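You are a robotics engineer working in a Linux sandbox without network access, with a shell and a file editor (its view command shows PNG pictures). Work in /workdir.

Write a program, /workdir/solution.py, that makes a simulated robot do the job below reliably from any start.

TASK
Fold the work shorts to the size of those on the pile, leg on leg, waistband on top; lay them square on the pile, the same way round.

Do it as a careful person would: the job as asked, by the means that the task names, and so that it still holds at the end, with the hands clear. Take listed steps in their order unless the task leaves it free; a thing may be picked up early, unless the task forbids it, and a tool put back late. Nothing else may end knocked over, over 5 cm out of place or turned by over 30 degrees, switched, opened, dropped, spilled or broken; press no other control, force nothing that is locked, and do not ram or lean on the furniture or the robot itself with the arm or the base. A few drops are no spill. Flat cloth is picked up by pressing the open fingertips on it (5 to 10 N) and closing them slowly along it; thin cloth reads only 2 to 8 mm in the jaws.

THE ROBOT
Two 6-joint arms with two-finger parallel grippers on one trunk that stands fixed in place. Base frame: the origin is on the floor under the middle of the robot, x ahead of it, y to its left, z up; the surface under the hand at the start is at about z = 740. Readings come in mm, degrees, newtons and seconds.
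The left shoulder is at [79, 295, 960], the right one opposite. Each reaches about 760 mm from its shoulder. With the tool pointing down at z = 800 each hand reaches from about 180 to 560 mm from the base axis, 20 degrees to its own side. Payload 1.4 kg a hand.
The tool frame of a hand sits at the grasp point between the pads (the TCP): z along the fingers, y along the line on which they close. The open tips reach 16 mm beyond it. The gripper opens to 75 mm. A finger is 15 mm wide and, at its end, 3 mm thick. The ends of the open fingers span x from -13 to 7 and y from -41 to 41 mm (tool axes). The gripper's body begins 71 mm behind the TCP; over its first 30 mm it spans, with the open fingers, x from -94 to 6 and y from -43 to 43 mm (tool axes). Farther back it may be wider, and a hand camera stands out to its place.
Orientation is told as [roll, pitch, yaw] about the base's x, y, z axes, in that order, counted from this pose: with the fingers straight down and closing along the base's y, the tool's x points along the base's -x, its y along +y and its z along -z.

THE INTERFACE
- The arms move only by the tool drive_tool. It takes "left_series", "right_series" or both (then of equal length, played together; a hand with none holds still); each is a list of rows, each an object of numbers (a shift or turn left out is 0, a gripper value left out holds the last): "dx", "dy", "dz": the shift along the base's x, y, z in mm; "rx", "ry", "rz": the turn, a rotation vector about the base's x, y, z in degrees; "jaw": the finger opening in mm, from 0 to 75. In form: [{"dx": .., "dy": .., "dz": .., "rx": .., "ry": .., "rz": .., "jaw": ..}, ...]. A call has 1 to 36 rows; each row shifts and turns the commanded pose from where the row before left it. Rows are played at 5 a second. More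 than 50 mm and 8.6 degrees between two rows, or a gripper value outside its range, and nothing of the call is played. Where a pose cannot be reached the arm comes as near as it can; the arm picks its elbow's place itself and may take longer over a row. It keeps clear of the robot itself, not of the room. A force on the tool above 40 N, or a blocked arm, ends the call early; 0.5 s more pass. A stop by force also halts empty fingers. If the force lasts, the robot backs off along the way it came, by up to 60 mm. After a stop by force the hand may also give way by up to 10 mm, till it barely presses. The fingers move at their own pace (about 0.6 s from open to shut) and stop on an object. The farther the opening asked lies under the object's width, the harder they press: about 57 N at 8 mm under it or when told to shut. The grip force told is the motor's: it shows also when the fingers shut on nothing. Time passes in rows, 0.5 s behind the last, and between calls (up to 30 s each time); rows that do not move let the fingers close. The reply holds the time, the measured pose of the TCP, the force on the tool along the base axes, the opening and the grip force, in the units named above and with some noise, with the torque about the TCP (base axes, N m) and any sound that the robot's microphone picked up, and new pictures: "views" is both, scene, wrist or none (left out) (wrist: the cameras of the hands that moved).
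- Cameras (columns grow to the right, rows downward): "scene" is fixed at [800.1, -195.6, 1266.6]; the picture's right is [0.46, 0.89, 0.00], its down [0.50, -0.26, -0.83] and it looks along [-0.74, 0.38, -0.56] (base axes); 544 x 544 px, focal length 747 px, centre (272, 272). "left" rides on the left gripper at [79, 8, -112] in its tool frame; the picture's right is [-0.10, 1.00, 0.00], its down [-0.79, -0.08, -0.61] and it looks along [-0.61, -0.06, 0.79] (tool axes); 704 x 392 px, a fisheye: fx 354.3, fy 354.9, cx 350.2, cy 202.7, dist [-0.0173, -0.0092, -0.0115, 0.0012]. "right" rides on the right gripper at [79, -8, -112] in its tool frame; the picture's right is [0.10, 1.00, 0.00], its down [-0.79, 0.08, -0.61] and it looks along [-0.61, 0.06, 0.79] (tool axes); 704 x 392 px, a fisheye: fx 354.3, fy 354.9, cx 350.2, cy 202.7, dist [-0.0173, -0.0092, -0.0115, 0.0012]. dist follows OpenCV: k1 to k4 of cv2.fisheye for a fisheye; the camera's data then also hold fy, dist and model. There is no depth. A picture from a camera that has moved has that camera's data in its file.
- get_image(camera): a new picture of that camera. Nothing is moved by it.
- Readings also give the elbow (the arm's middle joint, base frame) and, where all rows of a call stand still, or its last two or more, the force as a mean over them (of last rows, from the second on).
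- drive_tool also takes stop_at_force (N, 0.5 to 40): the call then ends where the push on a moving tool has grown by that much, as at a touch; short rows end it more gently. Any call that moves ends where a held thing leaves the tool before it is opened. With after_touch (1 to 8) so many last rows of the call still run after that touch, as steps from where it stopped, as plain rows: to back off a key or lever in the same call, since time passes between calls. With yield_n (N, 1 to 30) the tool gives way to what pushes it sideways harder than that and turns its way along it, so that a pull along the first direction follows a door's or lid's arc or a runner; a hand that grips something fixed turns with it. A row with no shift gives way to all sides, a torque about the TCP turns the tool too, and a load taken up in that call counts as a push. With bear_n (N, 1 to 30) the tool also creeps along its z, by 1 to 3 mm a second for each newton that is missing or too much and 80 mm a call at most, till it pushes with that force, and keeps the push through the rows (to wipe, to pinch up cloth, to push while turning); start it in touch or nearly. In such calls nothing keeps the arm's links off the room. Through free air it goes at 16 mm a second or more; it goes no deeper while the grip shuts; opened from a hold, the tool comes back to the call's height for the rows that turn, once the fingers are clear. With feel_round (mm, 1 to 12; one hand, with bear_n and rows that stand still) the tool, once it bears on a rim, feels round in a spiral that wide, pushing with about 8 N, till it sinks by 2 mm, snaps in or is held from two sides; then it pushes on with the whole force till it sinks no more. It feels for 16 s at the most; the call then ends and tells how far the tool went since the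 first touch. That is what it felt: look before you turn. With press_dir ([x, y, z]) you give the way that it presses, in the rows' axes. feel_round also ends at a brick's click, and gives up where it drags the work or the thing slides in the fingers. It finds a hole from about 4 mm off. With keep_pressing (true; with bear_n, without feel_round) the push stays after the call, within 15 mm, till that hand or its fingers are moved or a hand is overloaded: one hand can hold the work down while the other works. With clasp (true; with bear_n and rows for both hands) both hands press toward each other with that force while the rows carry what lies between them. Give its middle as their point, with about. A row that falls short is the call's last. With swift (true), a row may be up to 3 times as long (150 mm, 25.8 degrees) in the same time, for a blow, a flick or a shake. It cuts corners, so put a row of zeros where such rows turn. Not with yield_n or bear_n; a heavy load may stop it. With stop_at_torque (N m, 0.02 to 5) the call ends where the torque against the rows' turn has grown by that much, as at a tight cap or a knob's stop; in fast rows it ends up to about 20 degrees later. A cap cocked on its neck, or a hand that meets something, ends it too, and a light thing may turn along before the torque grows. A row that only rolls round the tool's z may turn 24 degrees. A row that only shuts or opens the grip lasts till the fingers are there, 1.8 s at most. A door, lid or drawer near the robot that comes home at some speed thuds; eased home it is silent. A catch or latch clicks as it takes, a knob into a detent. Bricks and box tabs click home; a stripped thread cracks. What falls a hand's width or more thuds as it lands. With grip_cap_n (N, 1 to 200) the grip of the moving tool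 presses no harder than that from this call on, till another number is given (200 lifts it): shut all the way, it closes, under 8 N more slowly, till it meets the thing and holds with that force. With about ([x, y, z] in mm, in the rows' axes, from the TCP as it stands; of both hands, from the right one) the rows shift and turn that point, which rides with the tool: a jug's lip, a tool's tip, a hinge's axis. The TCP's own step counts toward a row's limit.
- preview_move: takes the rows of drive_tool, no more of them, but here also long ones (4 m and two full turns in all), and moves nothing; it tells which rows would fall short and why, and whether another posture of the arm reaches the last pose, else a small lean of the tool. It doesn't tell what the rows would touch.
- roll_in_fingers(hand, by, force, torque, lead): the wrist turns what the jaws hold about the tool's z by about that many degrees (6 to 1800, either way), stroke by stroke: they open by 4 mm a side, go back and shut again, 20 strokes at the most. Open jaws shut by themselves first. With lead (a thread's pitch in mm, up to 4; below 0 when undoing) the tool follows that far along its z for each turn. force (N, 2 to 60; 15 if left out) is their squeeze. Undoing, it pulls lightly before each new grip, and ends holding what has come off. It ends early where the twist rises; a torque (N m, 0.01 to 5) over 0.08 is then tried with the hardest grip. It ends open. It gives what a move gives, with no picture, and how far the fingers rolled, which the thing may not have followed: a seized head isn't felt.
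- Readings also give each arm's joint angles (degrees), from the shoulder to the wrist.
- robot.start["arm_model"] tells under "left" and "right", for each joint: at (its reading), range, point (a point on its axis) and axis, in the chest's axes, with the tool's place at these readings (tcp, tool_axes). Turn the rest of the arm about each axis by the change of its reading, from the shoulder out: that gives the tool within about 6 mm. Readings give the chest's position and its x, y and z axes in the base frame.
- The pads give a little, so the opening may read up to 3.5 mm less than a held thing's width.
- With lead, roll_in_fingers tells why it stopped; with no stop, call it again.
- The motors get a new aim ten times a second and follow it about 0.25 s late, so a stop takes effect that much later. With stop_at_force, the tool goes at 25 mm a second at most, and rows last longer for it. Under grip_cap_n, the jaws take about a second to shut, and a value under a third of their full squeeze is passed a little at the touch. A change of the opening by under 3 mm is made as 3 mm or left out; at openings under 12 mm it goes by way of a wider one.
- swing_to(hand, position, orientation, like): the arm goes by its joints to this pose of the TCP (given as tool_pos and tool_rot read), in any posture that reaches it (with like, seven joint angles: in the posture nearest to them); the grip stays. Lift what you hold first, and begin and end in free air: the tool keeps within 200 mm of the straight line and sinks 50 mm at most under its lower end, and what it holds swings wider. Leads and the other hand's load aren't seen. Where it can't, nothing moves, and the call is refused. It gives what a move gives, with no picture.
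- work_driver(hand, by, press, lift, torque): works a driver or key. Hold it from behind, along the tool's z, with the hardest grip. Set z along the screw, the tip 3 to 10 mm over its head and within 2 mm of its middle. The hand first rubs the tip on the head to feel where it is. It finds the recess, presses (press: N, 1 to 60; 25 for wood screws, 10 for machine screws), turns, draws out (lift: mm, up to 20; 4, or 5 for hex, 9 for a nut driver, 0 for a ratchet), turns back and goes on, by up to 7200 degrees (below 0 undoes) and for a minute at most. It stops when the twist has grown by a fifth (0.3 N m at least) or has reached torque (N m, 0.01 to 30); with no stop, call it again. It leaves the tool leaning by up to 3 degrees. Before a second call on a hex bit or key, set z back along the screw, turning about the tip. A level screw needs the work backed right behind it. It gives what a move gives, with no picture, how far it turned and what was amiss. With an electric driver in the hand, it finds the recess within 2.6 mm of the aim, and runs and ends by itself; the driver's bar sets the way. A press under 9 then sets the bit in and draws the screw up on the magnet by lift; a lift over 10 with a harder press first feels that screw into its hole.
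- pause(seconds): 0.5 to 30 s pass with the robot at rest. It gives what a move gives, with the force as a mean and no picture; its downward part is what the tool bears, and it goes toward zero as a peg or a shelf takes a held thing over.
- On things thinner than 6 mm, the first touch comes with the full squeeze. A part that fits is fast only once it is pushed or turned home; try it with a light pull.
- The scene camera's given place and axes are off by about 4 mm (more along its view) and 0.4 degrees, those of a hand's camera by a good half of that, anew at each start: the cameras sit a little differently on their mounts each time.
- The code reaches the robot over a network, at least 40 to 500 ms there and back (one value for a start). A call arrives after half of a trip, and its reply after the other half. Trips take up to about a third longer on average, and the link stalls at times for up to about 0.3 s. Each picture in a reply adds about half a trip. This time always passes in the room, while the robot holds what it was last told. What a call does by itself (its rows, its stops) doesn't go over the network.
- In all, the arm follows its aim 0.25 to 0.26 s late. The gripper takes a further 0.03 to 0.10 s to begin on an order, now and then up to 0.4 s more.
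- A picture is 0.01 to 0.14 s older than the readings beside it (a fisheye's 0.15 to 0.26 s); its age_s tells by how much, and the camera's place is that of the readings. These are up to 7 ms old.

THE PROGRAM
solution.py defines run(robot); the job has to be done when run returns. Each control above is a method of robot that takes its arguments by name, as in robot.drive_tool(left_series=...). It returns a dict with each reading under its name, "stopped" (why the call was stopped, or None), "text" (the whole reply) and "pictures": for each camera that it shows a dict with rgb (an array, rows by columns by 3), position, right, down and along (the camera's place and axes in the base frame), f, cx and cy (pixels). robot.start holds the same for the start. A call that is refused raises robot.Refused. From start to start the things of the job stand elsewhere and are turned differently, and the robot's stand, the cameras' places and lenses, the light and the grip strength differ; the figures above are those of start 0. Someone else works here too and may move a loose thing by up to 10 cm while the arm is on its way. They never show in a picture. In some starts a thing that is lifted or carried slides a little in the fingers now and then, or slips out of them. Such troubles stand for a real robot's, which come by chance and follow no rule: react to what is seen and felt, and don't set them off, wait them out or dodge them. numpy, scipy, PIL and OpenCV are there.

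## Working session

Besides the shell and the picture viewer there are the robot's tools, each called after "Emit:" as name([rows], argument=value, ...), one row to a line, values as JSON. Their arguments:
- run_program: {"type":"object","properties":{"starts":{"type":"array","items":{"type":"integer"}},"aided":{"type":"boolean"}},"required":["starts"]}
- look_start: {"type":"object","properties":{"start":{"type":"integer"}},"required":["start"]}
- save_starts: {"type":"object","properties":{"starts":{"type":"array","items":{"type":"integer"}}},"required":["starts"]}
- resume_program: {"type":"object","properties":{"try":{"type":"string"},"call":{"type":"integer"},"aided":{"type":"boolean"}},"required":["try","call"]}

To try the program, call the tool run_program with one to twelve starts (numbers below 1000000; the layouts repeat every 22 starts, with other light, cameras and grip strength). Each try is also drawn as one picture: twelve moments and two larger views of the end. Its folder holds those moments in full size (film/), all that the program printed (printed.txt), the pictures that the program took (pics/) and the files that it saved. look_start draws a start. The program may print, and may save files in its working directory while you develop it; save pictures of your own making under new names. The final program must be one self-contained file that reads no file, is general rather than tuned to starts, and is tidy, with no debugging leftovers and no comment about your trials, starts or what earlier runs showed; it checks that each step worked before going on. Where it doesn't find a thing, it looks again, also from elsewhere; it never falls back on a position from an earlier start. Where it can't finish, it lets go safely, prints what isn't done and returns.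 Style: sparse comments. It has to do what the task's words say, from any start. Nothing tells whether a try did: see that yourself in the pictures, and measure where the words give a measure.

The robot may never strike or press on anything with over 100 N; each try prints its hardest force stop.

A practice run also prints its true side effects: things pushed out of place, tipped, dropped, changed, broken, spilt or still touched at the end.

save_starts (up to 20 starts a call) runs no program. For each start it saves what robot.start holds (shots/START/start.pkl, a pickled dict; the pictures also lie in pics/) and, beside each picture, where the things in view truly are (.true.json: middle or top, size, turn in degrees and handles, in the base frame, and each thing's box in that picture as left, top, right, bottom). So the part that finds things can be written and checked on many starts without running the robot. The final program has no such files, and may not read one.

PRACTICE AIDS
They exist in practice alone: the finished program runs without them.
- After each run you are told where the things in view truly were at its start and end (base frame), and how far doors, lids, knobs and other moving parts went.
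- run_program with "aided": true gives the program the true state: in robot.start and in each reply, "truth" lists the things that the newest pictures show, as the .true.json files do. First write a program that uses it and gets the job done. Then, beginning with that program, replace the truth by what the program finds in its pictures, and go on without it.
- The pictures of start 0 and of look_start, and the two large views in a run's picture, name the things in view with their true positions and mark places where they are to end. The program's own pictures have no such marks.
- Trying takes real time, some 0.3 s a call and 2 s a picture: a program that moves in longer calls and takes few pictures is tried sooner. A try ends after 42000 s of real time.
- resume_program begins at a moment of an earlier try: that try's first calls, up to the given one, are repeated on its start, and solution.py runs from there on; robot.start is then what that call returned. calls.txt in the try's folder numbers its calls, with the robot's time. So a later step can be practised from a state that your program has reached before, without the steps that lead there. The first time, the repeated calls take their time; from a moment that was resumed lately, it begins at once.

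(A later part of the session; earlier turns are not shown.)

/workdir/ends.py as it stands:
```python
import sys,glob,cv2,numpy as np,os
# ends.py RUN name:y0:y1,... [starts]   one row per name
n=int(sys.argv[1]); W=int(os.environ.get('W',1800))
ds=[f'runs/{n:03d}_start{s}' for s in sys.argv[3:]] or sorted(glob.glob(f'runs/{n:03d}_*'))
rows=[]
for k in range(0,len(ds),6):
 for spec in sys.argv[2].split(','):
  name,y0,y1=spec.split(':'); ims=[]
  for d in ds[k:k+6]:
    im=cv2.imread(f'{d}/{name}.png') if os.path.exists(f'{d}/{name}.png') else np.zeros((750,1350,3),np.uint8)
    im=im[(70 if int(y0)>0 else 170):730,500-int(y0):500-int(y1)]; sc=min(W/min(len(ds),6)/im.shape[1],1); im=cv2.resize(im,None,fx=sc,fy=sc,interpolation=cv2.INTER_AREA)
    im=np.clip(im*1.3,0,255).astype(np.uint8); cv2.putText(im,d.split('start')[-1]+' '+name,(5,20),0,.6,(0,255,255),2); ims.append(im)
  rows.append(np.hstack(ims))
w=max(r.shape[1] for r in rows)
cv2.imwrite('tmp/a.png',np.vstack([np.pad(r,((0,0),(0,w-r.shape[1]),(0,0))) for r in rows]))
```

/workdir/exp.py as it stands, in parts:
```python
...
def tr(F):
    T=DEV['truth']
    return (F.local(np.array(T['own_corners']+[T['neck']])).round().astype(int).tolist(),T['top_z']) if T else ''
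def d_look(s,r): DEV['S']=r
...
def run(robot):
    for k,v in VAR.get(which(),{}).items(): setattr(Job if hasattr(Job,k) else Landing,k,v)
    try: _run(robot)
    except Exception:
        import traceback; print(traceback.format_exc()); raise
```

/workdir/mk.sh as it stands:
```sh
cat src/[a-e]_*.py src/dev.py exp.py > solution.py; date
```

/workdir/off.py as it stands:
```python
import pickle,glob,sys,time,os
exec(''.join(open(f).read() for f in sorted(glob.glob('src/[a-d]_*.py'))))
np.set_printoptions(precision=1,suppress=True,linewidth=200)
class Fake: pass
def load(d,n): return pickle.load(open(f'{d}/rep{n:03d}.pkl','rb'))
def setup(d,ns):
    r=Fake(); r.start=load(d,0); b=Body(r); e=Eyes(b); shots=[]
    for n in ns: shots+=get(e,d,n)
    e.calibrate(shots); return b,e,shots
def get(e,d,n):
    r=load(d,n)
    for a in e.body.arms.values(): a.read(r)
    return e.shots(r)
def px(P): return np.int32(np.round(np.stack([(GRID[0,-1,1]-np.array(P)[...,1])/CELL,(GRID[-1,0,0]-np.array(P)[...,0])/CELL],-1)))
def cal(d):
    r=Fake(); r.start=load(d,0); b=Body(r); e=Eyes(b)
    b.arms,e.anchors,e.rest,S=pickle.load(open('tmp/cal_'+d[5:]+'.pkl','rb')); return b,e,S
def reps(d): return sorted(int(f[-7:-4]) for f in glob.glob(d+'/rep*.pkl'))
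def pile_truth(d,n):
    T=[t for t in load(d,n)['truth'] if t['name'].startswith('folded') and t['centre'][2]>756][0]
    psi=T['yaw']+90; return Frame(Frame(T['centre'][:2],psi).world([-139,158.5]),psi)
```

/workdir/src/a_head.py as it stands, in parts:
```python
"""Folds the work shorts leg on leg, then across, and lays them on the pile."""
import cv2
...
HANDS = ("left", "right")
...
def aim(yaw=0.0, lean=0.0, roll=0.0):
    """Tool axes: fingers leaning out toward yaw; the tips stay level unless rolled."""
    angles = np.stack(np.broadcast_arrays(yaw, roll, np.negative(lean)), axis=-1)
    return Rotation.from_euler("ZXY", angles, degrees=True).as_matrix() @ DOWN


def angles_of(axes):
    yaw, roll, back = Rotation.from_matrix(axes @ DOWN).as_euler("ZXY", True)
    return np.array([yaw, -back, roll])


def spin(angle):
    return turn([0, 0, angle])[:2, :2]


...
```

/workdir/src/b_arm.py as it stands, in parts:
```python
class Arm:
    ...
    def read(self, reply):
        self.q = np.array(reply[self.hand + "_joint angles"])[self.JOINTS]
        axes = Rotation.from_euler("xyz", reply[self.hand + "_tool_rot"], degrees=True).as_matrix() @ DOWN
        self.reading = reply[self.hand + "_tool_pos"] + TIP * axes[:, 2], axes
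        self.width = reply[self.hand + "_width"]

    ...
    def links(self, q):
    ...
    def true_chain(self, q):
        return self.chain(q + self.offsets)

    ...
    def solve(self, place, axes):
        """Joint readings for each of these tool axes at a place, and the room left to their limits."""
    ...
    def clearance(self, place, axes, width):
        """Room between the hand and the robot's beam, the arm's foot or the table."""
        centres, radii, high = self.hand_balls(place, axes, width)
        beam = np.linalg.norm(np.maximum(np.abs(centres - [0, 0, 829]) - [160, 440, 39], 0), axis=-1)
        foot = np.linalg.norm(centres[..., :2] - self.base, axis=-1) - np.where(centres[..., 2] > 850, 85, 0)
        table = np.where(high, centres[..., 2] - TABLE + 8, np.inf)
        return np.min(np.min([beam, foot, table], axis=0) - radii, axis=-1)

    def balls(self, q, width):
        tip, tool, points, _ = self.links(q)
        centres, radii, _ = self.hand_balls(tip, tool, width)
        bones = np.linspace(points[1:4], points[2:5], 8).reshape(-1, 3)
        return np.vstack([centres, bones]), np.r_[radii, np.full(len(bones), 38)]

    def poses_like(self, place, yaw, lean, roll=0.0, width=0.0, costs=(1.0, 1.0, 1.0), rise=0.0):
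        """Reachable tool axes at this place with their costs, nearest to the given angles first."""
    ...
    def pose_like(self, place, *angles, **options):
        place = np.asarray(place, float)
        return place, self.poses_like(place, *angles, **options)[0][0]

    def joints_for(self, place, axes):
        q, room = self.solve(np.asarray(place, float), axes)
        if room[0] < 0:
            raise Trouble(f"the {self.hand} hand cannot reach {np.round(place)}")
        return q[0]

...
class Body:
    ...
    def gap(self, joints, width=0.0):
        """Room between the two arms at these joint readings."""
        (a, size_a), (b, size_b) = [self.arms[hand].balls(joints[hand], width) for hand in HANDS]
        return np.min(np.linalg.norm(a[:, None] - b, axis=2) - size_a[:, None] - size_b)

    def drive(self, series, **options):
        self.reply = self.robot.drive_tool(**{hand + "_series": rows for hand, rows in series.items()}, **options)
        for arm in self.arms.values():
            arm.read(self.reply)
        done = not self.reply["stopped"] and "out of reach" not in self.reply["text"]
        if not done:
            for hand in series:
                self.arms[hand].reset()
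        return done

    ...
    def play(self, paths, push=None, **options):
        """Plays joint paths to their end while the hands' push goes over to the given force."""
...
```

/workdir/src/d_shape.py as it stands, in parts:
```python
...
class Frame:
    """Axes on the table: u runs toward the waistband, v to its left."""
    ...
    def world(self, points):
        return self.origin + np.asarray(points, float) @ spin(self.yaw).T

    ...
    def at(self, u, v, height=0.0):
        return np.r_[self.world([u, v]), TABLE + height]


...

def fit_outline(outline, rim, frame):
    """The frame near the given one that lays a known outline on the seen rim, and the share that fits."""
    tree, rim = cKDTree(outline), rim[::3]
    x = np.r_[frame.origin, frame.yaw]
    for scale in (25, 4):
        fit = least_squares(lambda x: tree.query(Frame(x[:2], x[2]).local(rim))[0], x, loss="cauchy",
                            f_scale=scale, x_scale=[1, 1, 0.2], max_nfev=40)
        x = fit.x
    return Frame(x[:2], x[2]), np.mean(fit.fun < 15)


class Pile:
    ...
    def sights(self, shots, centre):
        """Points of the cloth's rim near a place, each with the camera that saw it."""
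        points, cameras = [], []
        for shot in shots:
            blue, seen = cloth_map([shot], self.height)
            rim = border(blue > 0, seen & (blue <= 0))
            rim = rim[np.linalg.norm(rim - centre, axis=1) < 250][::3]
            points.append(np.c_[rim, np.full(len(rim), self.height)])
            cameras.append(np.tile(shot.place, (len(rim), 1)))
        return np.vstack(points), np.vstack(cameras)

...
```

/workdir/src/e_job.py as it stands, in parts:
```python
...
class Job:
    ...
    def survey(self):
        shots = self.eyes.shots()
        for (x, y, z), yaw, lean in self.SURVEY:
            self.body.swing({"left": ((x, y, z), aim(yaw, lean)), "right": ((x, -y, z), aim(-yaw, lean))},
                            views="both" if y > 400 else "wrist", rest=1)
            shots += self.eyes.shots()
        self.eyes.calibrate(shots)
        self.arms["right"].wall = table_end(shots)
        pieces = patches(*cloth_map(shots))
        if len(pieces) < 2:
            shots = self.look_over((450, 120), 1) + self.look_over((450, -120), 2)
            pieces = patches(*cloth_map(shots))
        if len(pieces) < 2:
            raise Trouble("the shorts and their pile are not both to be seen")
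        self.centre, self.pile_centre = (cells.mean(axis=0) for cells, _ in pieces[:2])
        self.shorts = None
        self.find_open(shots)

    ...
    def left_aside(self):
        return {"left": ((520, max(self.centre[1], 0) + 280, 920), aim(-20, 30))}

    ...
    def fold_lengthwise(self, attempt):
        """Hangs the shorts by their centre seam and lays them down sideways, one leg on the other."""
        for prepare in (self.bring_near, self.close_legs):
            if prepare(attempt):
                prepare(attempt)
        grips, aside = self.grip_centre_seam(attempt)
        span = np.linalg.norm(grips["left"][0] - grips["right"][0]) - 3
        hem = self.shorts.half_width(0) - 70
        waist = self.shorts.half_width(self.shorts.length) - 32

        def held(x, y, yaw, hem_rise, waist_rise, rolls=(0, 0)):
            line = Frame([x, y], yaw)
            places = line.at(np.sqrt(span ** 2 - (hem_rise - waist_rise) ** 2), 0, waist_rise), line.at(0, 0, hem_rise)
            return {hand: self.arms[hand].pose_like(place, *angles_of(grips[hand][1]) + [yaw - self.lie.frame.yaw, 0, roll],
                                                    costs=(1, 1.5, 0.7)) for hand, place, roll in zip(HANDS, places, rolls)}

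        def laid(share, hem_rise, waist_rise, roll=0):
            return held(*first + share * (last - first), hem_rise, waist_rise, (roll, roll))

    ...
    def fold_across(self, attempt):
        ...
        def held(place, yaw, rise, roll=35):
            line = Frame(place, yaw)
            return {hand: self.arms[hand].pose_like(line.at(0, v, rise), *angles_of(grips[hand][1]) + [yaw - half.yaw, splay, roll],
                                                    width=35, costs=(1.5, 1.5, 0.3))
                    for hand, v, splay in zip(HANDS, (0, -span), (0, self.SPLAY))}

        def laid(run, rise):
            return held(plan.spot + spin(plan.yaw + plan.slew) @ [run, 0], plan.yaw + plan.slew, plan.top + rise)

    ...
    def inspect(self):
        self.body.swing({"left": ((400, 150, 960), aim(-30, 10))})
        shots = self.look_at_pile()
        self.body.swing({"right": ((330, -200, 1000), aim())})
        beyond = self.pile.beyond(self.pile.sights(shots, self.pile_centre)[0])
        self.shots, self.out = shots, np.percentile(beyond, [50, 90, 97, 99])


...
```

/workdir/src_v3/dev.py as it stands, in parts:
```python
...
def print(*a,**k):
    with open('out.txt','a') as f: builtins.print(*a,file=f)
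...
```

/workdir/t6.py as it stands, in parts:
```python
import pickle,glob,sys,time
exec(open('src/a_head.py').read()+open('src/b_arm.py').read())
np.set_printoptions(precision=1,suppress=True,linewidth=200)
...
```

```bash
cd /workdir && sh mk.sh && cat > dry.py <<'E'
# kinematic dry run of src/[a-e]: no cloth, no pictures
import sys,pickle,os,glob,json,builtins,inspect
src=''.join(open(f).read() for f in sorted(glob.glob('src/[a-e]_*.py')))
V=int(os.environ.get('V',0)); N=float(os.environ.get('N',0)); FAIL=eval(os.environ.get('FAIL','[]'))
PILES={1:(470,-605,-95),10:(450,-550,-100),17:(450,-480,-80),20:(330,-550,-75),3:(446,-542,-95),4:(412,-527,-80),14:(426,-531,-88),0:(331,-448,-99),2:(338,-514,-86),5:(372,-531,-76),6:(320,-429,-90),7:(433,-532,-96),8:(372,-511,-86),9:(437,-601,-93),11:(457,-582,-79),12:(361,-455,-94),13:(429,-529,-85),15:(315,-536,-96),16:(318,-520,-86),18:(374,-576,-91),19:(350,-551,-106),21:(396,-558,-82)}
for k0 in map(int,sys.argv[1:]):
    G={}; exec(src,G); np=G['np']; k=k0%22; np.set_printoptions(precision=0,suppress=True,linewidth=200); rng=np.random.default_rng(k0); Frame=G['Frame']
    st=pickle.load(open(f'shots/{k}/start.pkl','rb'))
    T=[t for f in glob.glob(f'shots/{k}/**/*.true.json',recursive=True) for t in (lambda j:j if isinstance(j,list) else j.get('things',j.get('truth')))(json.load(open(f))) if t['name']=='work shorts'][0]
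    class R:
        start=st
        class Refused(Exception): pass
    W=dict(o=np.array([T['own_corners'][0][0],T['neck'][1]])+N*rng.normal(size=2)*[6,3],gap=50,n=0,hold=None); wall=T['neck'][1]-765; low=dict(gap=(999,),clear=(999,),wall=(999,),far=(999,),jump=(0,))
    B=G['Body']; play=B.play
    def fplay(s,paths,**o):
        who='/'.join(f'{f.function}:{f.lineno}' for f in inspect.stack()[2:4])
        n=len(next(iter(paths.values()))); w=max([a.width for a in s.arms.values()]+[o.get('jaw') or 0])
        gs=[s.gap({h:paths[h][i] if h in paths else a.goal for h,a in s.arms.items()},w) for i in range(n)]
        cl=min(s.arms[h].clearance(*s.arms[h].true_chain(q)[:2],s.arms[h].width) for h in paths for q in paths[h])
        bl=[s.arms[h].balls(q+s.arms[h].offsets,s.arms[h].width) for h in paths for q in paths[h]]
        wl=min((c[:,1]-r).min() for c,r in bl)-wall; fw=945-max((c[:,0]+r).max() for c,r in bl)
        wr=min(s.arms[h].links(q+s.arms[h].offsets)[2][3,1] for h in paths for q in paths[h])-wall
        for key,v in dict(gap=min(gs),clear=cl,wall=min(wl,wr-75),far=fw).items(): low[key]=min(low[key],(round(v),who))
        if V: print('  play',n,who,'gap',round(min(gs)),round(gs[-1]),'clear',round(cl),'wall',round(wl),round(wr),*[f'{h[0]} {s.arms[h].true_chain(p[-1])[0]}{G["angles_of"](s.arms[h].true_chain(p[-1])[1])}' for h,p in paths.items()])
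        return play(s,paths,**o)
    def drive(s,series,**o):
        for h,rows in series.items():
            a=s.arms[h]; a.q=a.goal.copy()
            for r in rows: a.width=r.get('jaw',a.width)
            if rows[-1].get('jaw')==0:
                W['n']+=1; a.width=2 if W['n'] in FAIL else 6
                if h=='right': W['gap']=10
        return True
    B.play=fplay; B.drive=drive
    J=G['Job']; job=J(R)
    class Sh:
        rim=np.array([[0,-317.],[480,-197],[480,-1],[0,-35]])
        def __init__(s,*a):
            s.frame=Frame(job.centre-[220,0],N*rng.normal()); s.length=479; s.crotch=185; s.even=1
        def half_width(s,u): return np.interp(u,[0,100,180,200,300,400,450,480],[317,311,295,285,267,223,199,197])
        def between_legs(s,u): return 0,W['gap']
    class Pi:
        share=cover=1; length=275; height=761; width=316
        def __init__(s,*a): s.centre=np.array(PILES[k][:2])+[0,6]+N*rng.normal(size=2)*[6,3]; y=PILES[k][2]+90-1.4; s.frame=Frame(Frame(s.centre,y).world([-137.5,158]),y)
        def beyond(s,p): return np.zeros(300)
        def sights(s,*a): return np.zeros((300,3)),np.ones((300,3))
        def rim(s,*a): return np.zeros((300,2))
    G['Shorts']=Sh; G['Pile']=Pi; G['cloth_map']=lambda *a:(np.zeros(G['GRID'].shape[:2]),np.zeros(G['GRID'].shape[:2],bool)); G['table_end']=lambda s:wall+N*rng.normal()*5+5
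    def calib(s,*a):
        for arm in s.body.arms.values(): arm.offsets=N*rng.normal(size=6)*[.7,1.2,1.5,2.5,1.2,1.2]
    G['Eyes'].shots=lambda s,*a:[]; G['Eyes'].calibrate=calib
    def patches(*a):
        c=job.half.world([325,-2]) if hasattr(job,'half') else getattr(job,'centre',W['o']+[220,0])
        return [(c[None],np.zeros((2,2))),(np.array([PILES[k][:2]],float),np.zeros((2,2)))]
    G['patches']=patches; G['fit_outline']=lambda o,r,f:(Frame([165,145]+N*rng.normal(size=2)*7,21+N*rng.normal()*1.5),1)
    try: job.run()
    except G['Trouble'] as e: print('TROUBLE',e)
    p=getattr(job,'plan',None)
    print('START',k0,W['o'],PILES[k],p and (p.draw,p.slew,round(p.over,1),p.spot),*[f'{a} {b}' for a,b in low.items() if b[0]<dict(gap=48,clear=4,wall=35,far=30,jump=-1)[a]],flush=True)
E
time V=1 python3 dry.py 0 14 | cut -c1-220
```

```text
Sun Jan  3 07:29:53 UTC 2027
  play 8 survey:718/run:674 gap 142 228 clear 112 wall 351 473 l [520. 200. 935.][-20.  20.   0.] r [ 520. -200.  935.][20. 20.  0.]
  play 9 survey:718/run:674 gap 302 541 clear 125 wall 168 237 l [300. 450. 960.][-5. -8. -0.] r [ 300. -450.  960.][ 5. -8. -0.]
  play 13 survey:718/run:674 gap 263 263 clear 110 wall 188 261 l [310. 230. 960.][-95.  -0.  -0.] r [ 310. -230.  960.][95.  0. -0.]
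  play 10 look:699/look_over:706 gap 190 196 clear 124 wall 353 506 l [455. 280. 975.][-28.   6.   6.] r [ 455. -120.  975.][28. 12.  0.]
  play 9 look:699/look_over:706 gap 176 176 clear 106 wall 356 571 l [300. 280. 975.][-88.  -8.  -0.] r [ 300. -150.  975.][88. -8. -6.]
  play 12 approach:783/close_legs:859 gap 136 196 clear 121 wall 361 617 r [387.  30. 872.][0. 4. 0.] l [520. 360. 920.][-20.  30.   0.]
  play 3 approach:784/close_legs:859 gap 160 160 clear 113 wall 361 730 r [387.  80. 787.][0. 6. 0.]
  play 2 pinch:795/close_legs:860 gap 164 169 clear 93 wall 362 761 r [387.  80. 760.][0. 6. 0.]
  play 4 pinch:797/close_legs:860 gap 170 171 clear 75 wall 362 761 r [387.  80. 742.][0. 6. 0.]
  play 3 pinch:798/close_legs:860 gap 171 171 clear 75 wall 362 761 r [387.  80. 742.][0. 6. 0.]
  play 4 pinch:803/close_legs:860 gap 165 165 clear 81 wall 362 761 r [386.  80. 771.][0. 6. 0.]
  play 2 drop_ridge:823/close_legs:860 gap 168 170 clear 88 wall 362 761 r [386.  80. 755.][0. 6. 0.]
  play 3 drop_ridge:825/close_legs:860 gap 155 155 clear 107 wall 362 761 r [386.  80. 811.][0. 6. 0.]
  play 7 look:699/look_over:706 gap 155 197 clear 151 wall 356 561 l [455. 280. 975.][-28.   6.   6.] r [ 455. -120.  975.][28. 12.  0.]
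  play 9 look:699/look_over:706 gap 176 176 clear 106 wall 356 571 l [300. 280. 975.][-88.  -8.  -0.] r [ 300. -150.  975.][88. -8. -6.]
  play 12 approach:783/grip_centre_seam:869 gap 161 224 clear 80 wall 361 616 r [252.  30. 872.][ 0. -4. -0.] l [520. 360. 920.][-20.  30.   0.]
  play 3 approach:784/grip_centre_seam:869 gap 183 183 clear 49 wall 363 736 r [252.  80. 787.][ 0. -6. -0.]
  play 2 pinch:795/grip_centre_seam:870 gap 185 187 clear 24 wall 364 769 r [252.  80. 760.][ 0. -6. -0.]
  play 4 pinch:797/grip_centre_seam:870 gap 188 191 clear 9 wall 364 769 r [252.  80. 742.][ 0. -6. -0.]
  play 3 pinch:798/grip_centre_seam:870 gap 191 191 clear 9 wall 364 769 r [252.  80. 742.][ 0. -6. -0.]
  play 4 pinch:803/grip_centre_seam:870 gap 185 185 clear 14 wall 364 769 r [251.  80. 771.][ 0. -6. -0.]
  play 4 grip_centre_seam:880/fold_lengthwise:892 gap 199 243 clear 15 wall 363 678 r [251.  80. 764.][-0. -6. 24.]
  play 9 grip_centre_seam:881/fold_lengthwise:892 gap 91 91 clear 96 wall 685 777 l [636.  75. 787.][ 0. 36.  0.]
  play 2 pinch:795/grip_centre_seam:883 gap 81 81 clear 69 wall 685 777 l [636.  76. 760.][ 0. 36.  0.]
  play 4 pinch:797/grip_centre_seam:883 gap 74 74 clear 51 wall 685 777 l [636.  76. 742.][ 0. 36.  0.]
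  play 3 pinch:798/grip_centre_seam:883 gap 74 74 clear 51 wall 685 777 l [636.  76. 742.][ 0. 36.  0.]
  play 4 pinch:803/grip_centre_seam:883 gap 77 85 clear 60 wall 709 777 l [637.  76. 774.][ 0. 36.  0.]
  play 24 fold_lengthwise:908/persist:684 gap 83 154 clear 36 wall 354 478 l [656. -65. 960.][ 25.  42. -42.] r [ 340. -270. 1032.][ 37.   3. -18.]
  play 7 fold_lengthwise:911/persist:684 gap 143 143 clear 77 wall 353 470 l [642.   4. 910.][ 28.  42. -24.] r [ 321. -194.  979.][32.  0. -0.]
  play 10 fold_lengthwise:912/persist:684 gap 77 77 clear 93 wall 356 530 l [615. 149. 867.][29. 36.  0.] r [281. -34. 905.][29. -6. -0.]
  play 12 fold_lengthwise:913/persist:684 gap 71 86 clear 19 wall 362 705 l [589. 278. 760.][ 26.  36. -25.] r [245. 110. 760.][22. -6. -7.]
  play 6 fold_lengthwise:915/persist:684 gap 77 77 clear 21 wall 365 842 l [582. 312. 840.][ 25.  36. -10.] r [235. 148. 840.][21. -0.  2.]
  play 10 look:699/look_over:706 gap 84 231 clear 84 wall 357 599 l [517. 350. 975.][-28.  12.   6.] r [517. -50. 975.][28. 27.  0.]
  play 9 look:699/look_over:706 gap 206 206 clear 166 wall 357 607 l [362. 350. 975.][-88.  -8.  -0.] r [362. -80. 975.][88. -2. -6.]
  play 24 look:699/look_at_pile:712 gap 225 522 clear 104 wall 191 245 r [ 331. -328.  990.][-90. -22.   6.]
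  play 4 look:699/look_at_pile:712 gap 534 538 clear 147 wall 56 123 r [ 331. -480.  990.][-94. -13.  12.]
  play 13 approach:783/fold_across:931 gap 171 171 clear 158 wall 78 142 l [377. 245. 874.][-69.  32.   0.] r [446. -62. 874.][-69.  -0.  -0.]
  play 3 approach:784/fold_across:931 gap 115 115 clear 71 wall 357 600 l [377. 195. 789.][-69.  46.   0.] r [446. -12. 789.][-69.  -0.  -0.]
  play 2 pinch:795/fold_across:932 gap 115 115 clear 44 wall 358 632 l [378. 195. 762.][-69.  46.   0.] r [446. -11. 762.][-69.  -0.  -0.]
  play 4 pinch:797/fold_across:932 gap 115 115 clear 26 wall 358 632 l [378. 195. 744.][-69.  46.   0.] r [446. -11. 744.][-69.  -0.  -0.]
  play 3 pinch:798/fold_across:932 gap 115 115 clear 26 wall 358 632 l [378. 195. 744.][-69.  46.   0.] r [446. -11. 744.][-69.  -0.  -0.]
  play 4 pinch:803/fold_across:932 gap 109 109 clear 34 wall 358 632 l [379. 195. 775.][-69.  46.   0.] r [444. -12. 771.][-69.  -0.  -0.]
  play 15 fold_across:947/persist:684 gap 109 111 clear 73 wall 357 582 l [ 399.  175. 1033.][-69.  46.  20.] r [ 476.  -27. 1033.][-69.  -0.  20.]
  play 19 fold_across:948/persist:684 gap 106 122 clear 140 wall 83 158 l [ 541. -277. 1033.][-85.  49.  77.] r [ 562. -492. 1033.][-84.  -0.  35.]
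  play 15 fold_across:950/persist:684 gap 105 110 clear 137 wall 57 143 l [ 372. -293.  894.][-84.  46.  35.] r [ 393. -509.  894.][-84.  -0.  35.]
  play 9 fold_across:952/persist:684 gap 69 73 clear 16 wall 47 134 l [ 257. -305.  799.][-84.  46.  23.] r [ 278. -520.  799.][-84.   3.  35.]
  play 8 fold_across:955/persist:684 gap 78 93 clear 16 wall 51 143 l [ 257. -305.  799.][-105.   46.   23.] r [ 201. -514.  799.][-105.   -0.   35.]
  play 2 fold_across:967/persist:684 gap 89 89 clear 18 wall 67 161 l [ 257. -305.  799.][-100.   46.   23.] r [ 217. -518.  799.][-100.   -0.   35.]
  play 9 release:976/fold_across:968 gap 85 130 clear 15 wall 381 560 l [ 273. -216.  909.][-100.   46.   23.]
  play 8 release:976/fold_across:969 gap 122 122 clear 10 wall 69 161 r [ 187. -492.  909.][-100.   -0.   29.]
  play 12 inspect:980/run:679 gap 152 444 clear 105 wall 480 640 l [400. 150. 960.][-30.  10.   0.]
  play 6 look:699/look_at_pile:712 gap 371 371 clear 30 wall 86 169 r [ 331. -328.  990.][-90. -22.   6.]
  play 4 look:699/look_at_pile:712 gap 398 476 clear 147 wall 56 123 r [ 331. -480.  990.][-94. -13.  12.]
  play 13 inspect:982/run:679 gap 207 207 clear 100 wall 81 146 r [ 330. -200. 1000.][ 0. -0.  0.]
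START 0 [190.  80.] (331, -448, -99) (0, 16, np.float64(4.4), array([ 252., -305.]))
  play 8 survey:718/run:674 gap 92 228 clear 124 wall 451 573 l [520. 200. 935.][-20.  20.  -0.] r [ 520. -200.  935.][20. 20. -0.]
  play 9 survey:718/run:674 gap 302 541 clear 125 wall 268 337 l [300. 450. 960.][-5. -8. -0.] r [ 300. -450.  960.][ 5. -8.  0.]
  play 13 survey:718/run:674 gap 263 263 clear 110 wall 288 361 l [310. 230. 960.][-95.   0.  -0.] r [ 310. -230.  960.][95.  0.  0.]
  play 10 look:699/look_over:706 gap 196 205 clear 125 wall 446 570 l [455. 180. 975.][-28.   9.  -0.] r [ 455. -220.  975.][28.  9. -0.]
  play 9 look:699/look_over:706 gap 185 185 clear 113 wall 446 578 l [300. 180. 975.][-88.  -5.  -0.] r [ 300. -250.  975.][88. -8.  0.]
  play 12 approach:783/close_legs:859 gap 153 214 clear 118 wall 456 615 r [387. -70. 872.][-0. -0. -0.] l [520. 280. 920.][-20.  30.  -0.]
  play 3 approach:784/close_legs:859 gap 177 177 clear 120 wall 458 732 r [387. -20. 787.][-0. -0. -0.]
  play 2 pinch:795/close_legs:860 gap 181 186 clear 93 wall 459 765 r [387. -20. 760.][-0. -0. -0.]
  play 4 pinch:797/close_legs:860 gap 188 190 clear 75 wall 459 765 r [387. -20. 742.][-0. -0. -0.]
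  play 3 pinch:798/close_legs:860 gap 190 190 clear 75 wall 459 765 r [387. -20. 742.][-0. -0. -0.]
  play 4 pinch:803/close_legs:860 gap 183 183 clear 81 wall 459 764 r [386. -21. 770.][-0. -0. -0.]
  play 2 drop_ridge:823/close_legs:860 gap 186 189 clear 87 wall 459 764 r [386. -21. 754.][-0. -0. -0.]
  play 3 drop_ridge:825/close_legs:860 gap 172 172 clear 106 wall 459 764 r [386. -21. 810.][-0. -0. -0.]
  play 7 look:699/look_over:706 gap 174 205 clear 166 wall 451 570 l [455. 180. 975.][-28.   9.  -0.] r [ 455. -220.  975.][28.  9. -0.]
  play 9 look:699/look_over:706 gap 185 185 clear 113 wall 446 578 l [300. 180. 975.][-88.  -5.  -0.] r [ 300. -250.  975.][88. -8.  0.]
  play 12 approach:783/grip_centre_seam:869 gap 170 258 clear 71 wall 456 615 r [252. -70. 872.][ 0. -4. -0.] l [520. 280. 920.][-20.  30.  -0.]
  play 3 approach:784/grip_centre_seam:869 gap 215 215 clear 49 wall 461 736 r [252. -20. 787.][ 0. -6. -0.]
  play 2 pinch:795/grip_centre_seam:870 gap 217 220 clear 24 wall 462 769 r [252. -20. 760.][ 0. -6. -0.]
  play 4 pinch:797/grip_centre_seam:870 gap 221 224 clear 9 wall 462 769 r [252. -20. 742.][ 0. -6. -0.]
  play 3 pinch:798/grip_centre_seam:870 gap 224 224 clear 9 wall 462 769 r [252. -20. 742.][ 0. -6. -0.]
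  play 4 pinch:803/grip_centre_seam:870 gap 218 218 clear 14 wall 462 768 r [252. -21. 772.][ 0. -6. -0.]
  play 4 grip_centre_seam:880/fold_lengthwise:892 gap 234 269 clear 15 wall 460 684 r [252. -21. 764.][ 0. -6. 24.]
  play 10 grip_centre_seam:881/fold_lengthwise:892 gap 83 83 clear 63 wall 685 788 l [636. -25. 787.][ 0. 48.  0.]
  play 2 pinch:795/grip_centre_seam:883 gap 73 73 clear 36 wall 685 788 l [636. -25. 760.][ 0. 48.  0.]
  play 3 pinch:797/grip_centre_seam:883 gap 69 69 clear 18 wall 685 788 l [636. -25. 742.][ 0. 48.  0.]
  play 3 pinch:798/grip_centre_seam:883 gap 69 69 clear 18 wall 685 788 l [636. -25. 742.][ 0. 48.  0.]
  play 3 pinch:803/grip_centre_seam:883 gap 71 77 clear 30 wall 705 788 l [637. -26. 775.][ 0. 48.  0.]
  play 22 fold_lengthwise:908/persist:684 gap 79 154 clear 36 wall 454 577 l [655. -65. 960.][ 21.  54. -36.] r [ 340. -270. 1032.][ 37.   3. -18.]
  play 7 fold_lengthwise:911/persist:684 gap 138 138 clear 77 wall 453 570 l [641.   3. 910.][ 24.  48. -18.] r [ 321. -194.  979.][32.  0.  0.]
  play 10 fold_lengthwise:912/persist:684 gap 56 56 clear 93 wall 456 629 l [615. 148. 867.][29. 48.  0.] r [281. -34. 905.][29. -6. -0.]
  play 12 fold_lengthwise:913/persist:684 gap 48 57 clear 19 wall 462 805 l [589. 278. 760.][ 26.  48. -25.] r [245. 110. 760.][22. -6. -7.]
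  play 6 fold_lengthwise:915/persist:684 gap 55 55 clear 21 wall 465 941 l [581. 311. 840.][ 25.  48. -10.] r [236. 148. 840.][21. -0.  2.]
  play 10 look:699/look_over:706 gap 63 232 clear 84 wall 457 698 l [517. 350. 975.][-28.  12.   6.] r [517. -50. 975.][28. 27. -0.]
  play 9 look:699/look_over:706 gap 207 207 clear 166 wall 457 707 l [362. 350. 975.][-88.  -8.  -0.] r [362. -80. 975.][88. -2. -6.]
  play 25 look:699/look_at_pile:712 gap 223 534 clear 153 wall 216 276 r [ 426. -411.  990.][-94. -19.  12.]
  play 5 look:699/look_at_pile:712 gap 534 538 clear 241 wall 90 168 r [ 426. -580.  990.][-98.  -4.  18.]
  play 14 approach:783/fold_across:931 gap 171 171 clear 158 wall 121 194 l [377. 244. 874.][-69.  32.  -0.] r [446. -62. 874.][-69.   0.  -0.]
  play 3 approach:784/fold_across:931 gap 116 116 clear 71 wall 456 699 l [377. 194. 789.][-69.  46.  -0.] r [446. -12. 789.][-69.   0.  -0.]
  play 2 pinch:795/fold_across:932 gap 116 116 clear 44 wall 457 732 l [377. 194. 762.][-69.  46.  -0.] r [446. -12. 762.][-69.   0.  -0.]
  play 4 pinch:797/fold_across:932 gap 116 116 clear 26 wall 457 732 l [377. 194. 744.][-69.  46.  -0.] r [446. -12. 744.][-69.   0.  -0.]
  play 3 pinch:798/fold_across:932 gap 116 116 clear 26 wall 457 732 l [377. 194. 744.][-69.  46.  -0.] r [446. -12. 744.][-69.   0.  -0.]
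  play 4 pinch:803/fold_across:932 gap 110 110 clear 34 wall 457 731 l [378. 194. 775.][-69.  46.  -0.] r [444. -13. 771.][-69.   0.  -0.]
  play 15 fold_across:947/persist:684 gap 110 112 clear 73 wall 457 681 l [ 398.  174. 1033.][-69.  46.  20.] r [ 476.  -28. 1033.][-69.   0.  20.]
  play 18 fold_across:948/persist:684 gap 113 120 clear 142 wall 233 302 l [ 610. -212. 1033.][-68.  55.  83.] r [ 720. -399. 1033.][-63.   3.  71.]
  play 14 fold_across:950/persist:684 gap 107 107 clear 132 wall 143 216 l [ 464. -299.  894.][-63.  55.  59.] r [ 574. -485.  894.][-59.   0.  41.]
  play 9 fold_across:952/persist:684 gap 100 103 clear 38 wall 86 160 l [ 366. -356.  799.][-63.  61.  23.] r [ 476. -543.  799.][-59.   0.  35.]
  play 13 fold_across:955/persist:684 gap 88 109 clear 23 wall 81 160 l [ 366. -356.  799.][-96.  46.  41.] r [ 344. -572.  799.][-96.   0.  35.]
  play 9 release:976/fold_across:958 gap 123 145 clear 68 wall 431 613 l [ 365. -266.  909.][-96.  46.  41.]
  play 6 fold_across:964/persist:684 gap 145 148 clear 99 wall 52 146 r [ 314. -624.  799.][-89.   3.  35.]
  play 8 release:976/fold_across:969 gap 148 149 clear 96 wall 50 143 r [ 279. -605.  909.][-89.   3.  35.]
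  play 13 inspect:980/run:679 gap 179 485 clear 145 wall 535 700 l [400. 150. 960.][-30.  10.  -0.]
  play 7 look:699/look_at_pile:712 gap 425 425 clear 155 wall 78 167 r [ 426. -411.  990.][-94. -19.  12.]
  play 5 look:699/look_at_pile:712 gap 448 478 clear 241 wall 90 168 r [ 426. -580.  990.][-98.  -4.  18.]
  play 14 inspect:982/run:679 gap 207 207 clear 100 wall 123 197 r [ 330. -200. 1000.][-0. -0. -0.]
START 14 [190. -20.] (426, -531, -88) (60, 30, np.float64(6.3), array([ 360., -360.]))
real	0m13.654s
user	0m13.204s
sys	0m0.624s
```

```bash
cd /workdir && python3 - <<'E'
p='src/e_job.py'; s=open(p).read()
s=s.replace('''            return {hand: self.arms[hand].pose_like(place, *angles_of(grips[hand][1]) + [yaw - self.lie.frame.yaw, 0, roll],
                                                    costs=(1, 1.5, 0.7)) for hand, place, roll in zip(HANDS, places, rolls)}
''','''            angles = (yaw - 9, min(angles_of(grips["left"][1])[1], 44)), (yaw, angles_of(grips["right"][1])[1])
            return {hand: self.arms[hand].pose_like(place, *two, roll, costs=(1, 1.5, 0.7))
                    for hand, place, two, roll in zip(HANDS, places, angles, rolls)}
''')
open(p,'w').write(s)
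E
(N=1 python3 dry.py $(seq 0 10) > tmp/d1.txt 2>&1 & N=1 python3 dry.py $(seq 11 21) > tmp/d2.txt 2>&1; wait); cat tmp/d1.txt tmp/d2.txt | sed 's/np.float64//; s/array//' | cut -c1-250
```

```text
START 0 [191.  80.] (331, -448, -99) (0, 16, (4.4), ([ 251., -301.]))
TROUBLE the pile is out of reach
START 1 [242. -68.] (470, -605, -95) None
TROUBLE the right hand cannot reach [ 330 -200 1000]
START 2 [191. -22.] (338, -514, -86) (60, 14, (3.1), ([ 272., -345.])) gap (40, 'fold_across:953/persist:684')
TROUBLE the right hand cannot reach [ 330 -200 1000]
START 3 [202. -28.] (446, -542, -95) (60, 46, (6.3), ([ 410., -362.]))
START 4 [186. -21.] (412, -527, -80) (60, 18, (4.0), ([ 320., -368.]))
TROUBLE the right hand cannot reach [ 330 -200 1000]
START 5 [185. -24.] (372, -531, -76) (60, 8, (1.8), ([ 269., -375.])) gap (36, 'fold_across:956/persist:684')
TROUBLE the right hand cannot reach [ 330 -200 1000]
START 6 [196.  85.] (320, -429, -90) (60, 0, (0.0), ([ 255., -258.]))
START 7 [190. -19.] (433, -532, -96) (0, 40, (8.0), ([ 336., -395.]))
START 8 [180. -24.] (372, -511, -86) (0, 20, (5.6), ([ 266., -389.])) gap (28, 'fold_across:953/persist:684')
TROUBLE the pile is out of reach
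START 9 [235. -69.] (437, -601, -93) None
TROUBLE the pile is out of reach
START 10 [183. -22.] (450, -550, -100) None
START 11 [190. -66.] (457, -582, -79) (120, 28, (4.5), ([ 388., -370.]))
START 12 [190.  83.] (361, -455, -94) (0, 18, (5.0), ([ 274., -321.]))
TROUBLE the right hand cannot reach [ 330 -200 1000]
START 13 [201. -29.] (429, -529, -85) (0, 28, (7.8), ([ 322., -404.]))
TROUBLE the right hand cannot reach [ 330 -200 1000]
START 14 [194. -23.] (426, -531, -88) (60, 32, (6.3), ([ 370., -359.])) gap (46, 'fold_lengthwise:914/persist:684')
TROUBLE the right hand cannot reach [ 330 -200 1000]
START 15 [181. -23.] (315, -536, -96) (60, 26, (5.7), ([ 264., -362.])) gap (34, 'fold_across:953/persist:684')
TROUBLE the right hand cannot reach [ 330 -200 1000]
START 16 [186. -18.] (318, -520, -86) (90, 8, (1.5), ([ 256., -327.]))
START 17 [247.  31.] (450, -480, -80) (0, 22, (6.1), ([ 337., -373.]))
START 18 [187. -73.] (374, -576, -91) (60, 34, (6.3), ([ 317., -404.]))
START 19 [188. -17.] (350, -551, -106) (0, 44, (8.0), ([ 284., -396.]))
START 20 [188. -16.] (330, -550, -75) (150, 0, (0.0), ([ 260., -313.]))
START 21 [192. -15.] (396, -558, -82) (60, 24, (5.3), ([ 317., -394.]))
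```

```bash
cd /workdir && python3 - <<'E'
p='src/b_arm.py'; s=open(p).read()
s=s.replace('''    def drive(self, series''','''    def pair_like(self, left, right, **options):
        """Poses near two wishes (place and angles); the left hand turns as far as the room between the arms needs."""
        pose = self.arms["right"].pose_like(*right, **options)
        beside = self.arms["right"].joints_for(*pose)
        choices = self.arms["left"].poses_like(*left, **options)[0][:600]
        roomy = (axes for axes, q in zip(choices, self.arms["left"].solve(left[0], choices)[0])
                 if self.gap({"left": q, "right": beside}) > 54)
        return {"left": (left[0], next(roomy, choices[0])), "right": pose}

    def drive(self, series''')
open(p,'w').write(s)
p='src/e_job.py'; s=open(p).read()
a=s.index('            places = line.at(np.sqrt'); b=s.index('        def laid(share')
s=s[:a]+'''            far = line.at(np.sqrt(span ** 2 - (hem_rise - waist_rise) ** 2), 0, waist_rise)
            return self.body.pair_like((far, yaw - 9, min(leans["left"], 44), rolls[0]),
                                       (line.at(0, 0, hem_rise), yaw, leans["right"], rolls[1]), costs=(1, 1.5, 0.7))

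'''+s[b:]
s=s.replace('''        hem = self.shorts.half_width(0) - 70
''','''        leans = {hand: angles_of(axes)[1] for hand, (_, axes) in grips.items()}
        hem = self.shorts.half_width(0) - 70
''')
a=s.index('            return {hand: self.arms[hand].pose_like(line.at(0, v, rise)'); b=s.index('        def laid(run')
s=s[:a]+'''            return body.pair_like((line.at(0, 0, rise), yaw - 90, 46, roll), (line.at(0, -span, rise), yaw - 90, self.SPLAY, roll),
                                  width=35, costs=(1.5, 1.5, 0.3))

'''+s[b:]
s=s.replace('''{"left": ((520, max(self.centre[1], 0) + 280, 920), aim(-20, 30))}''','''{"left": self.arms["left"].pose_like((520, max(self.centre[1], 0) + 280, 920), -20, 30)}''')
s=s.replace('''{"left": ((400, 150, 960), aim(-30, 10))}''','''{"left": self.arms["left"].pose_like((400, 150, 960), -30, 10)}''')
s=s.replace('''{"right": ((330, -200, 1000), aim())}''','''{"right": self.arms["right"].pose_like((330, -200, 990), 0, 0)}''')
open(p,'w').write(s)
E
V=1 N=1 python3 dry.py 8 | tail -14 | cut -c1-200; cat > t22.py <<'E'
exec(open('off.py').read())
B={'left':np.array([60,300]),'right':np.array([60,-300])}
for c in [(470,-605,-5),(437,-601,-3),(450,-550,-10),(446,-542,-5),(433,-532,-6),(350,-551,-16),(374,-576,-1),(426,-531,2)]:
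    y=c[2]-1.4; F=Frame(Frame(np.array(c[:2])+[0,6],y).world([-137.5,158]),y); home=F.world([35,-38]); print(c)
    for RUN in (290,255):
     for slant in (50,60,70):
      o=[]
      for draw in (0,60,90,120,150,180,210,240,270,300):
        spot=home+spin(y+slant)@[draw,0]
        for slew in range(0,70,2):
            l=Frame(spot,y+slew)
            if all(np.linalg.norm(l.world(e)-B['left'])<752 for e in ([0,0],[RUN,0])):
                o.append(f"{draw}:{slew}({np.linalg.norm(l.world([RUN,-219])-B['right']):.0f})"); break
      print('   ',RUN,slant,*o)
E
python3 t22.py
```

```text
  play 3 pinch:812/fold_across:942 gap 128 129 clear 36 wall 457 722 l [389. 187. 775.][-69.  46.   0.] r [452. -21. 771.][-69.   0.   0.]
  play 15 fold_across:956/persist:693 gap 128 128 clear 73 wall 456 674 l [ 409.  167. 1033.][-69.  46.  20.] r [ 485.  -36. 1033.][-69.   0.  20.]
  play 19 fold_across:957/persist:693 gap 128 140 clear 151 wall 165 244 l [ 534. -278. 1033.][-71.  55.  83.] r [ 617. -477. 1033.][-67.   3.  53.]
  play 14 fold_across:959/persist:693 gap 73 73 clear 104 wall 96 175 l [ 377. -343.  894.][-71.  55.  47.] r [ 460. -543.  894.][-67.  -0.  35.]
  play 10 fold_across:961/persist:693 gap 65 86 clear 32 wall 45 123 l [ 271. -387.  799.][-71.  58.  -1.] r [ 355. -587.  799.][-67.  -0.  35.]
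  play 12 fold_across:964/persist:693 gap 61 84 clear 23 wall 46 125 l [ 271. -387.  799.][-93.  55.  23.] r [ 260. -603.  799.][-93.  -0.  35.]
  play 2 fold_across:976/persist:693 gap 70 70 clear 24 wall 58 146 l [ 271. -387.  799.][-87.  55.  23.] r [ 281. -603.  799.][-87.  -0.  35.]
  play 9 release:985/fold_across:977 gap 57 63 clear 16 wall 402 595 l [ 267. -297.  909.][-87.  55.  23.]
  play 8 release:985/fold_across:978 gap 64 65 clear 77 wall 55 141 r [ 245. -585.  909.][-87.  -0.  35.]
  play 13 inspect:989/run:688 gap 102 479 clear 91 wall 503 682 l [400. 150. 960.][-30.  10.  -0.]
  play 7 look:708/look_at_pile:721 gap 432 432 clear 122 wall 85 167 r [ 372. -391.  990.][-90. -22.  12.]
  play 5 look:708/look_at_pile:721 gap 455 473 clear 186 wall 83 158 r [ 372. -561.  990.][-102.  -13.   18.]
  play 14 inspect:991/run:688 gap 216 216 clear 93 wall 113 185 r [ 330. -200.  990.][-0.  3. -0.]
START 8 [180. -24.] (372, -511, -86) (0, 20, np.float64(5.6), array([ 266., -389.]))
(470, -605, -5)
    290 50
    290 60 210:54(806) 240:54(826) 270:56(846) 300:58(867)
    290 70 150:48(750) 180:48(764) 210:46(779) 240:46(794) 270:46(810) 300:46(826)
    255 50
    255 60 210:52(782) 240:54(800) 270:54(820) 300:56(841)
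    255 70 150:46(725) 180:46(738) 210:44(751) 240:44(764) 270:42(778) 300:42(793)
(437, -601, -3)
    290 50 240:52(812) 270:54(834) 300:56(857)
    290 60 150:44(732) 180:44(749) 210:44(766) 240:44(784) 270:44(803) 300:46(823)
    290 70 120:40(700) 150:40(710) 180:38(722) 210:36(733) 240:36(745) 270:34(757) 300:34(770)
    255 50 240:52(787) 270:52(809) 300:54(832)
    255 60 150:42(707) 180:42(722) 210:42(738) 240:42(755) 270:42(773) 300:42(792)
    255 70 120:38(675) 150:36(683) 180:34(692) 210:34(702) 240:32(711) 270:30(720) 300:28(729)
(450, -550, -10)
    290 50 120:56(767) 150:58(790) 180:60(814) 210:62(838) 240:64(863) 270:68(886)
    290 60 60:52(717) 90:52(736) 120:52(755) 150:52(776) 180:54(797) 210:56(818) 240:56(841) 270:58(864) 300:60(889)
    290 70 60:50(709) 90:48(724) 120:48(739) 150:48(755) 180:48(772) 210:48(789) 240:48(807) 270:48(826) 300:50(848)
    255 50 120:54(743) 150:56(766) 180:58(789) 210:60(813) 240:64(837) 270:66(862)
    255 60 60:50(693) 90:50(710) 120:50(729) 150:50(748) 180:52(769) 210:52(790) 240:54(812) 270:56(836) 300:58(860)
    255 70 60:48(684) 90:46(697) 120:46(711) 150:44(725) 180:44(740) 210:44(756) 240:44(773) 270:44(791) 300:46(812)
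(446, -542, -5)
    290 50 60:44(707) 90:46(726) 120:46(747) 150:48(769) 180:50(791) 210:50(815) 240:52(838) 270:56(863) 300:58(888)
    290 60 60:42(700) 90:42(715) 120:42(732) 150:42(750) 180:42(768) 210:44(788) 240:44(808) 270:46(831) 300:48(854)
    290 70 60:40(691) 90:38(702) 120:38(713) 150:36(725) 180:36(738) 210:36(752) 240:34(764) 270:34(780) 300:34(796)
    255 50 60:44(682) 90:44(701) 120:44(721) 150:46(742) 180:46(764) 210:48(787) 240:50(811) 270:52(835) 300:56(861)
    255 60 60:40(674) 90:40(689) 120:40(704) 150:40(721) 180:40(738) 210:40(756) 240:40(775) 270:42(797) 300:44(820)
    255 70 60:38(664) 90:36(673) 120:34(682) 150:32(691) 180:32(703) 210:30(712) 240:30(726) 270:28(736) 300:28(751)
(433, -532, -6)
    290 50 0:42(659) 60:42(697) 90:44(717) 120:44(739) 150:46(761) 180:48(784) 210:50(807) 240:52(832) 270:54(857) 300:56(883)
    290 60 0:42(659) 60:40(690) 90:40(706) 120:40(722) 150:40(740) 180:42(760) 210:42(780) 240:42(800) 270:44(823) 300:46(846)
    290 70 0:42(659) 60:38(680) 90:36(691) 120:36(703) 150:34(714) 180:34(727) 210:34(741) 240:34(757) 270:34(773) 300:34(789)
    255 50 0:40(635) 60:40(671) 90:42(691) 120:42(711) 150:44(733) 180:46(755) 210:46(778) 240:48(803) 270:52(829) 300:54(854)
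    255 60 0:40(635) 60:38(663) 90:38(677) 120:38(693) 150:38(710) 180:38(727) 210:38(745) 240:38(765) 270:40(787) 300:42(811)
    255 70 0:40(635) 60:36(653) 90:34(661) 120:32(670) 150:30(679) 180:30(690) 210:28(700) 240:28(713) 270:26(723) 300:26(738)
(350, -551, -16)
    290 50 0:44(608) 60:46(649) 90:48(671) 120:50(694) 150:52(718) 180:54(743) 210:56(769) 240:60(795) 270:62(821) 300:66(848)
    290 60 0:44(608) 60:44(642) 90:46(660) 120:46(680) 150:46(700) 180:48(722) 210:50(745) 240:52(769) 270:54(794) 300:56(820)
    290 70 0:44(608) 60:42(633) 90:42(646) 120:42(661) 150:40(675) 180:40(691) 210:42(711) 240:42(729) 270:42(748) 300:44(771)
    255 50 0:42(584) 60:44(623) 90:46(644) 120:48(667) 150:50(690) 180:52(715) 210:54(740) 240:58(767) 270:60(794) 300:64(821)
    255 60 0:42(584) 60:42(614) 90:42(631) 120:42(649) 150:44(669) 180:44(689) 210:46(712) 240:48(736) 270:50(760) 300:52(786)
    255 70 0:42(584) 60:40(605) 90:38(615) 120:38(628) 150:36(640) 180:36(654) 210:36(670) 240:36(686) 270:36(704) 300:38(726)
(374, -576, -1)
    290 50 60:34(634) 90:34(649) 120:34(666) 150:34(683) 180:34(701) 210:34(720) 240:34(740) 270:36(762) 300:38(785)
    290 60 60:32(625) 90:30(637) 120:28(648) 150:28(660) 180:26(671) 210:26(685) 240:26(699) 270:26(715) 300:26(731)
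    290 70 60:30(616) 90:28(622) 120:24(627) 150:22(631) 180:20(636) 210:18(640) 240:16(645) 270:14(650) 300:12(654)
    255 50 60:32(610) 90:32(624) 120:30(639) 150:30(655) 180:30(671) 210:30(689) 240:32(709) 270:32(729) 300:34(751)
    255 60 60:30(601) 90:28(610) 120:26(619) 150:24(628) 180:22(637) 210:22(649) 240:20(659) 270:20(672) 300:20(687)
    255 70 60:28(591) 90:24(594) 120:22(597) 150:18(597) 180:14(596) 210:12(598) 240:8(595) 270:6(596) 300:2(591)
(426, -531, 2)
    290 50 60:30(669) 90:30(685) 120:30(702) 150:30(719) 180:32(739) 210:32(758) 240:34(780) 270:34(801) 300:36(825)
    290 60 60:28(660) 90:28(671) 120:26(682) 150:26(694) 180:24(706) 210:24(720) 240:24(735) 270:24(751) 300:24(768)
    290 70 60:26(650) 90:24(655) 120:22(659) 150:20(664) 180:18(669) 210:14(669) 240:12(673) 270:10(677) 300:8(681)
    255 50 60:28(642) 90:28(657) 120:28(672) 150:28(689) 180:28(706) 210:28(724) 240:30(746) 270:30(766) 300:32(789)
    255 60 60:26(632) 90:24(641) 120:22(649) 150:22(660) 180:20(669) 210:18(679) 240:18(692) 270:18(706) 300:18(722)
    255 70 60:24(622) 90:20(623) 120:18(625) 150:14(624) 180:12(626) 210:8(623) 240:6(624) 270:2(619) 300:0(620)
```

```bash
cd /workdir && cat > t23.py <<'E'
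exec(open('off.py').read())
r=Fake(); r.start=pickle.load(open('shots/0/start.pkl','rb')); b=Body(r); a=b.arms['left']
print(a.points,a.tip)
for az in (-70,-60,-50,-40):
  for z,yaw in ((799,-92),(799,-55),(820,-92),(900,-55),(1030,-55)):
    o=[]
    for R in range(740,800,6):
        try:
            p,ax=a.pose_like(np.r_[a.base+R*spin(az)[:,0],z],yaw,46,35,width=35,costs=(1.5,1.5,.3)); o.append(f'{R}{angles_of(ax).round().astype(int)}')
        except Trouble: break
    print(az,z,yaw,*o)
E
python3 t23.py; python3 ends.py 19 mid:-100:-700 80 9 11
```

```text
[[  60.   300.2  919.1]
 [  80.   300.2  960. ]
 [  80.   300.2 1224. ]
 [ 325.   300.3 1284. ]
 [ 364.5  300.4 1210. ]
 [ 325.   300.4 1174.7]] [ 281.   300.4 1027.7]
-70 799 -92 740[-96  52  47] 746[-92  55  53] 752[-96  55  59] 758[-100   55   65] 764[-100   61   59]
-70 799 -55 740[-59  67  -1] 746[-59  70  -1] 752[-75  70  35] 758[-79  73  35] 764[-83  76  47]
-70 820 -92 740[-96  49  53] 746[-96  52  53] 752[-96  55  53] 758[-100   55   59] 764[-100   58   65] 770[-108   55   71]
-70 900 -55 740[-59  67 -13] 746[-55  70 -13] 752[-59  73  -7] 758[-59  76  -7] 764[-59  79  -7] 770[-59  82  -7] 776[-79  79  59] 782[-83  82  65]
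-70 1030 -55 740[-75  67  77] 746[-75  70  77] 752[-75  73  77] 758[-83  67  83] 764[-79  76  77] 770[-79  79  83] 776[-83  82  83]
-60 799 -92 740[-92  46  53] 746[-92  49  53] 752[-92  49  65] 758[-96  52  59] 764[-96  55  65]
-60 799 -55 740[-59  67  23] 746[-71  64  35] 752[-71  67  35] 758[-71  70  47] 764[-75  73  41]
-60 820 -92 740[-92  46  53] 746[-92  49  53] 752[-92  49  59] 758[-96  49  65] 764[-96  52  65] 770[-96  58  65]
-60 900 -55 740[-67  61  65] 746[-67  64  59] 752[-67  67  53] 758[-71  67  53] 764[-71  70  53] 770[-75  70  59] 776[-75  73  71] 782[-83  73  77]
-60 1030 -55 740[-67  64  83] 746[-71  64  83] 752[-71  67  83] 758[-75  67  77] 764[-75  70  83] 770[-75  73  83] 776[-79  76  83]
-50 799 -92 740[-92  46  47] 746[-92  46  53] 752[-92  49  53] 758[-92  49  59] 764[-92  49  71]
-50 799 -55 740[-63  61  35] 746[-71  55  59] 752[-67  64  41] 758[-71  64  47] 764[-75  64  65]
-50 820 -92 740[-92  46  47] 746[-92  46  53] 752[-92  49  53] 758[-92  49  59] 764[-92  49  65] 770[-96  49  71]
-50 900 -55 740[-63  55  77] 746[-63  58  71] 752[-67  58  65] 758[-67  61  65] 764[-67  64  65] 770[-71  64  71] 776[-75  64  77] 782[-79  67  77]
-50 1030 -55 740[-67  55  83] 746[-67  58  83] 752[-67  61  83] 758[-67  64  83] 764[-71  64  83] 770[-75  64  83] 776[-75  70  83]
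-40 799 -92 740[-92  46  47] 746[-92  46  53] 752[-92  46  53] 758[-92  46  59] 764[-92  46  65]
-40 799 -55 740[-59  55  53] 746[-63  55  53] 752[-63  58  53] 758[-67  58  59] 764[-67  64  59]
-40 820 -92 740[-92  46  47] 746[-92  46  53] 752[-92  46  53] 758[-92  46  59] 764[-92  46  65] 770[-92  46  71]
-40 900 -55 740[-59  52  65] 746[-59  55  59] 752[-59  55  71] 758[-63  55  71] 764[-63  58  71] 770[-67  58  71] 776[-71  58  77] 782[-75  61  83]
-40 1030 -55 740[-63  49  83] 746[-59  55  83] 752[-63  55  83] 758[-63  58  83] 764[-67  58  83] 770[-67  64  83] 776[-71  67  83]
```

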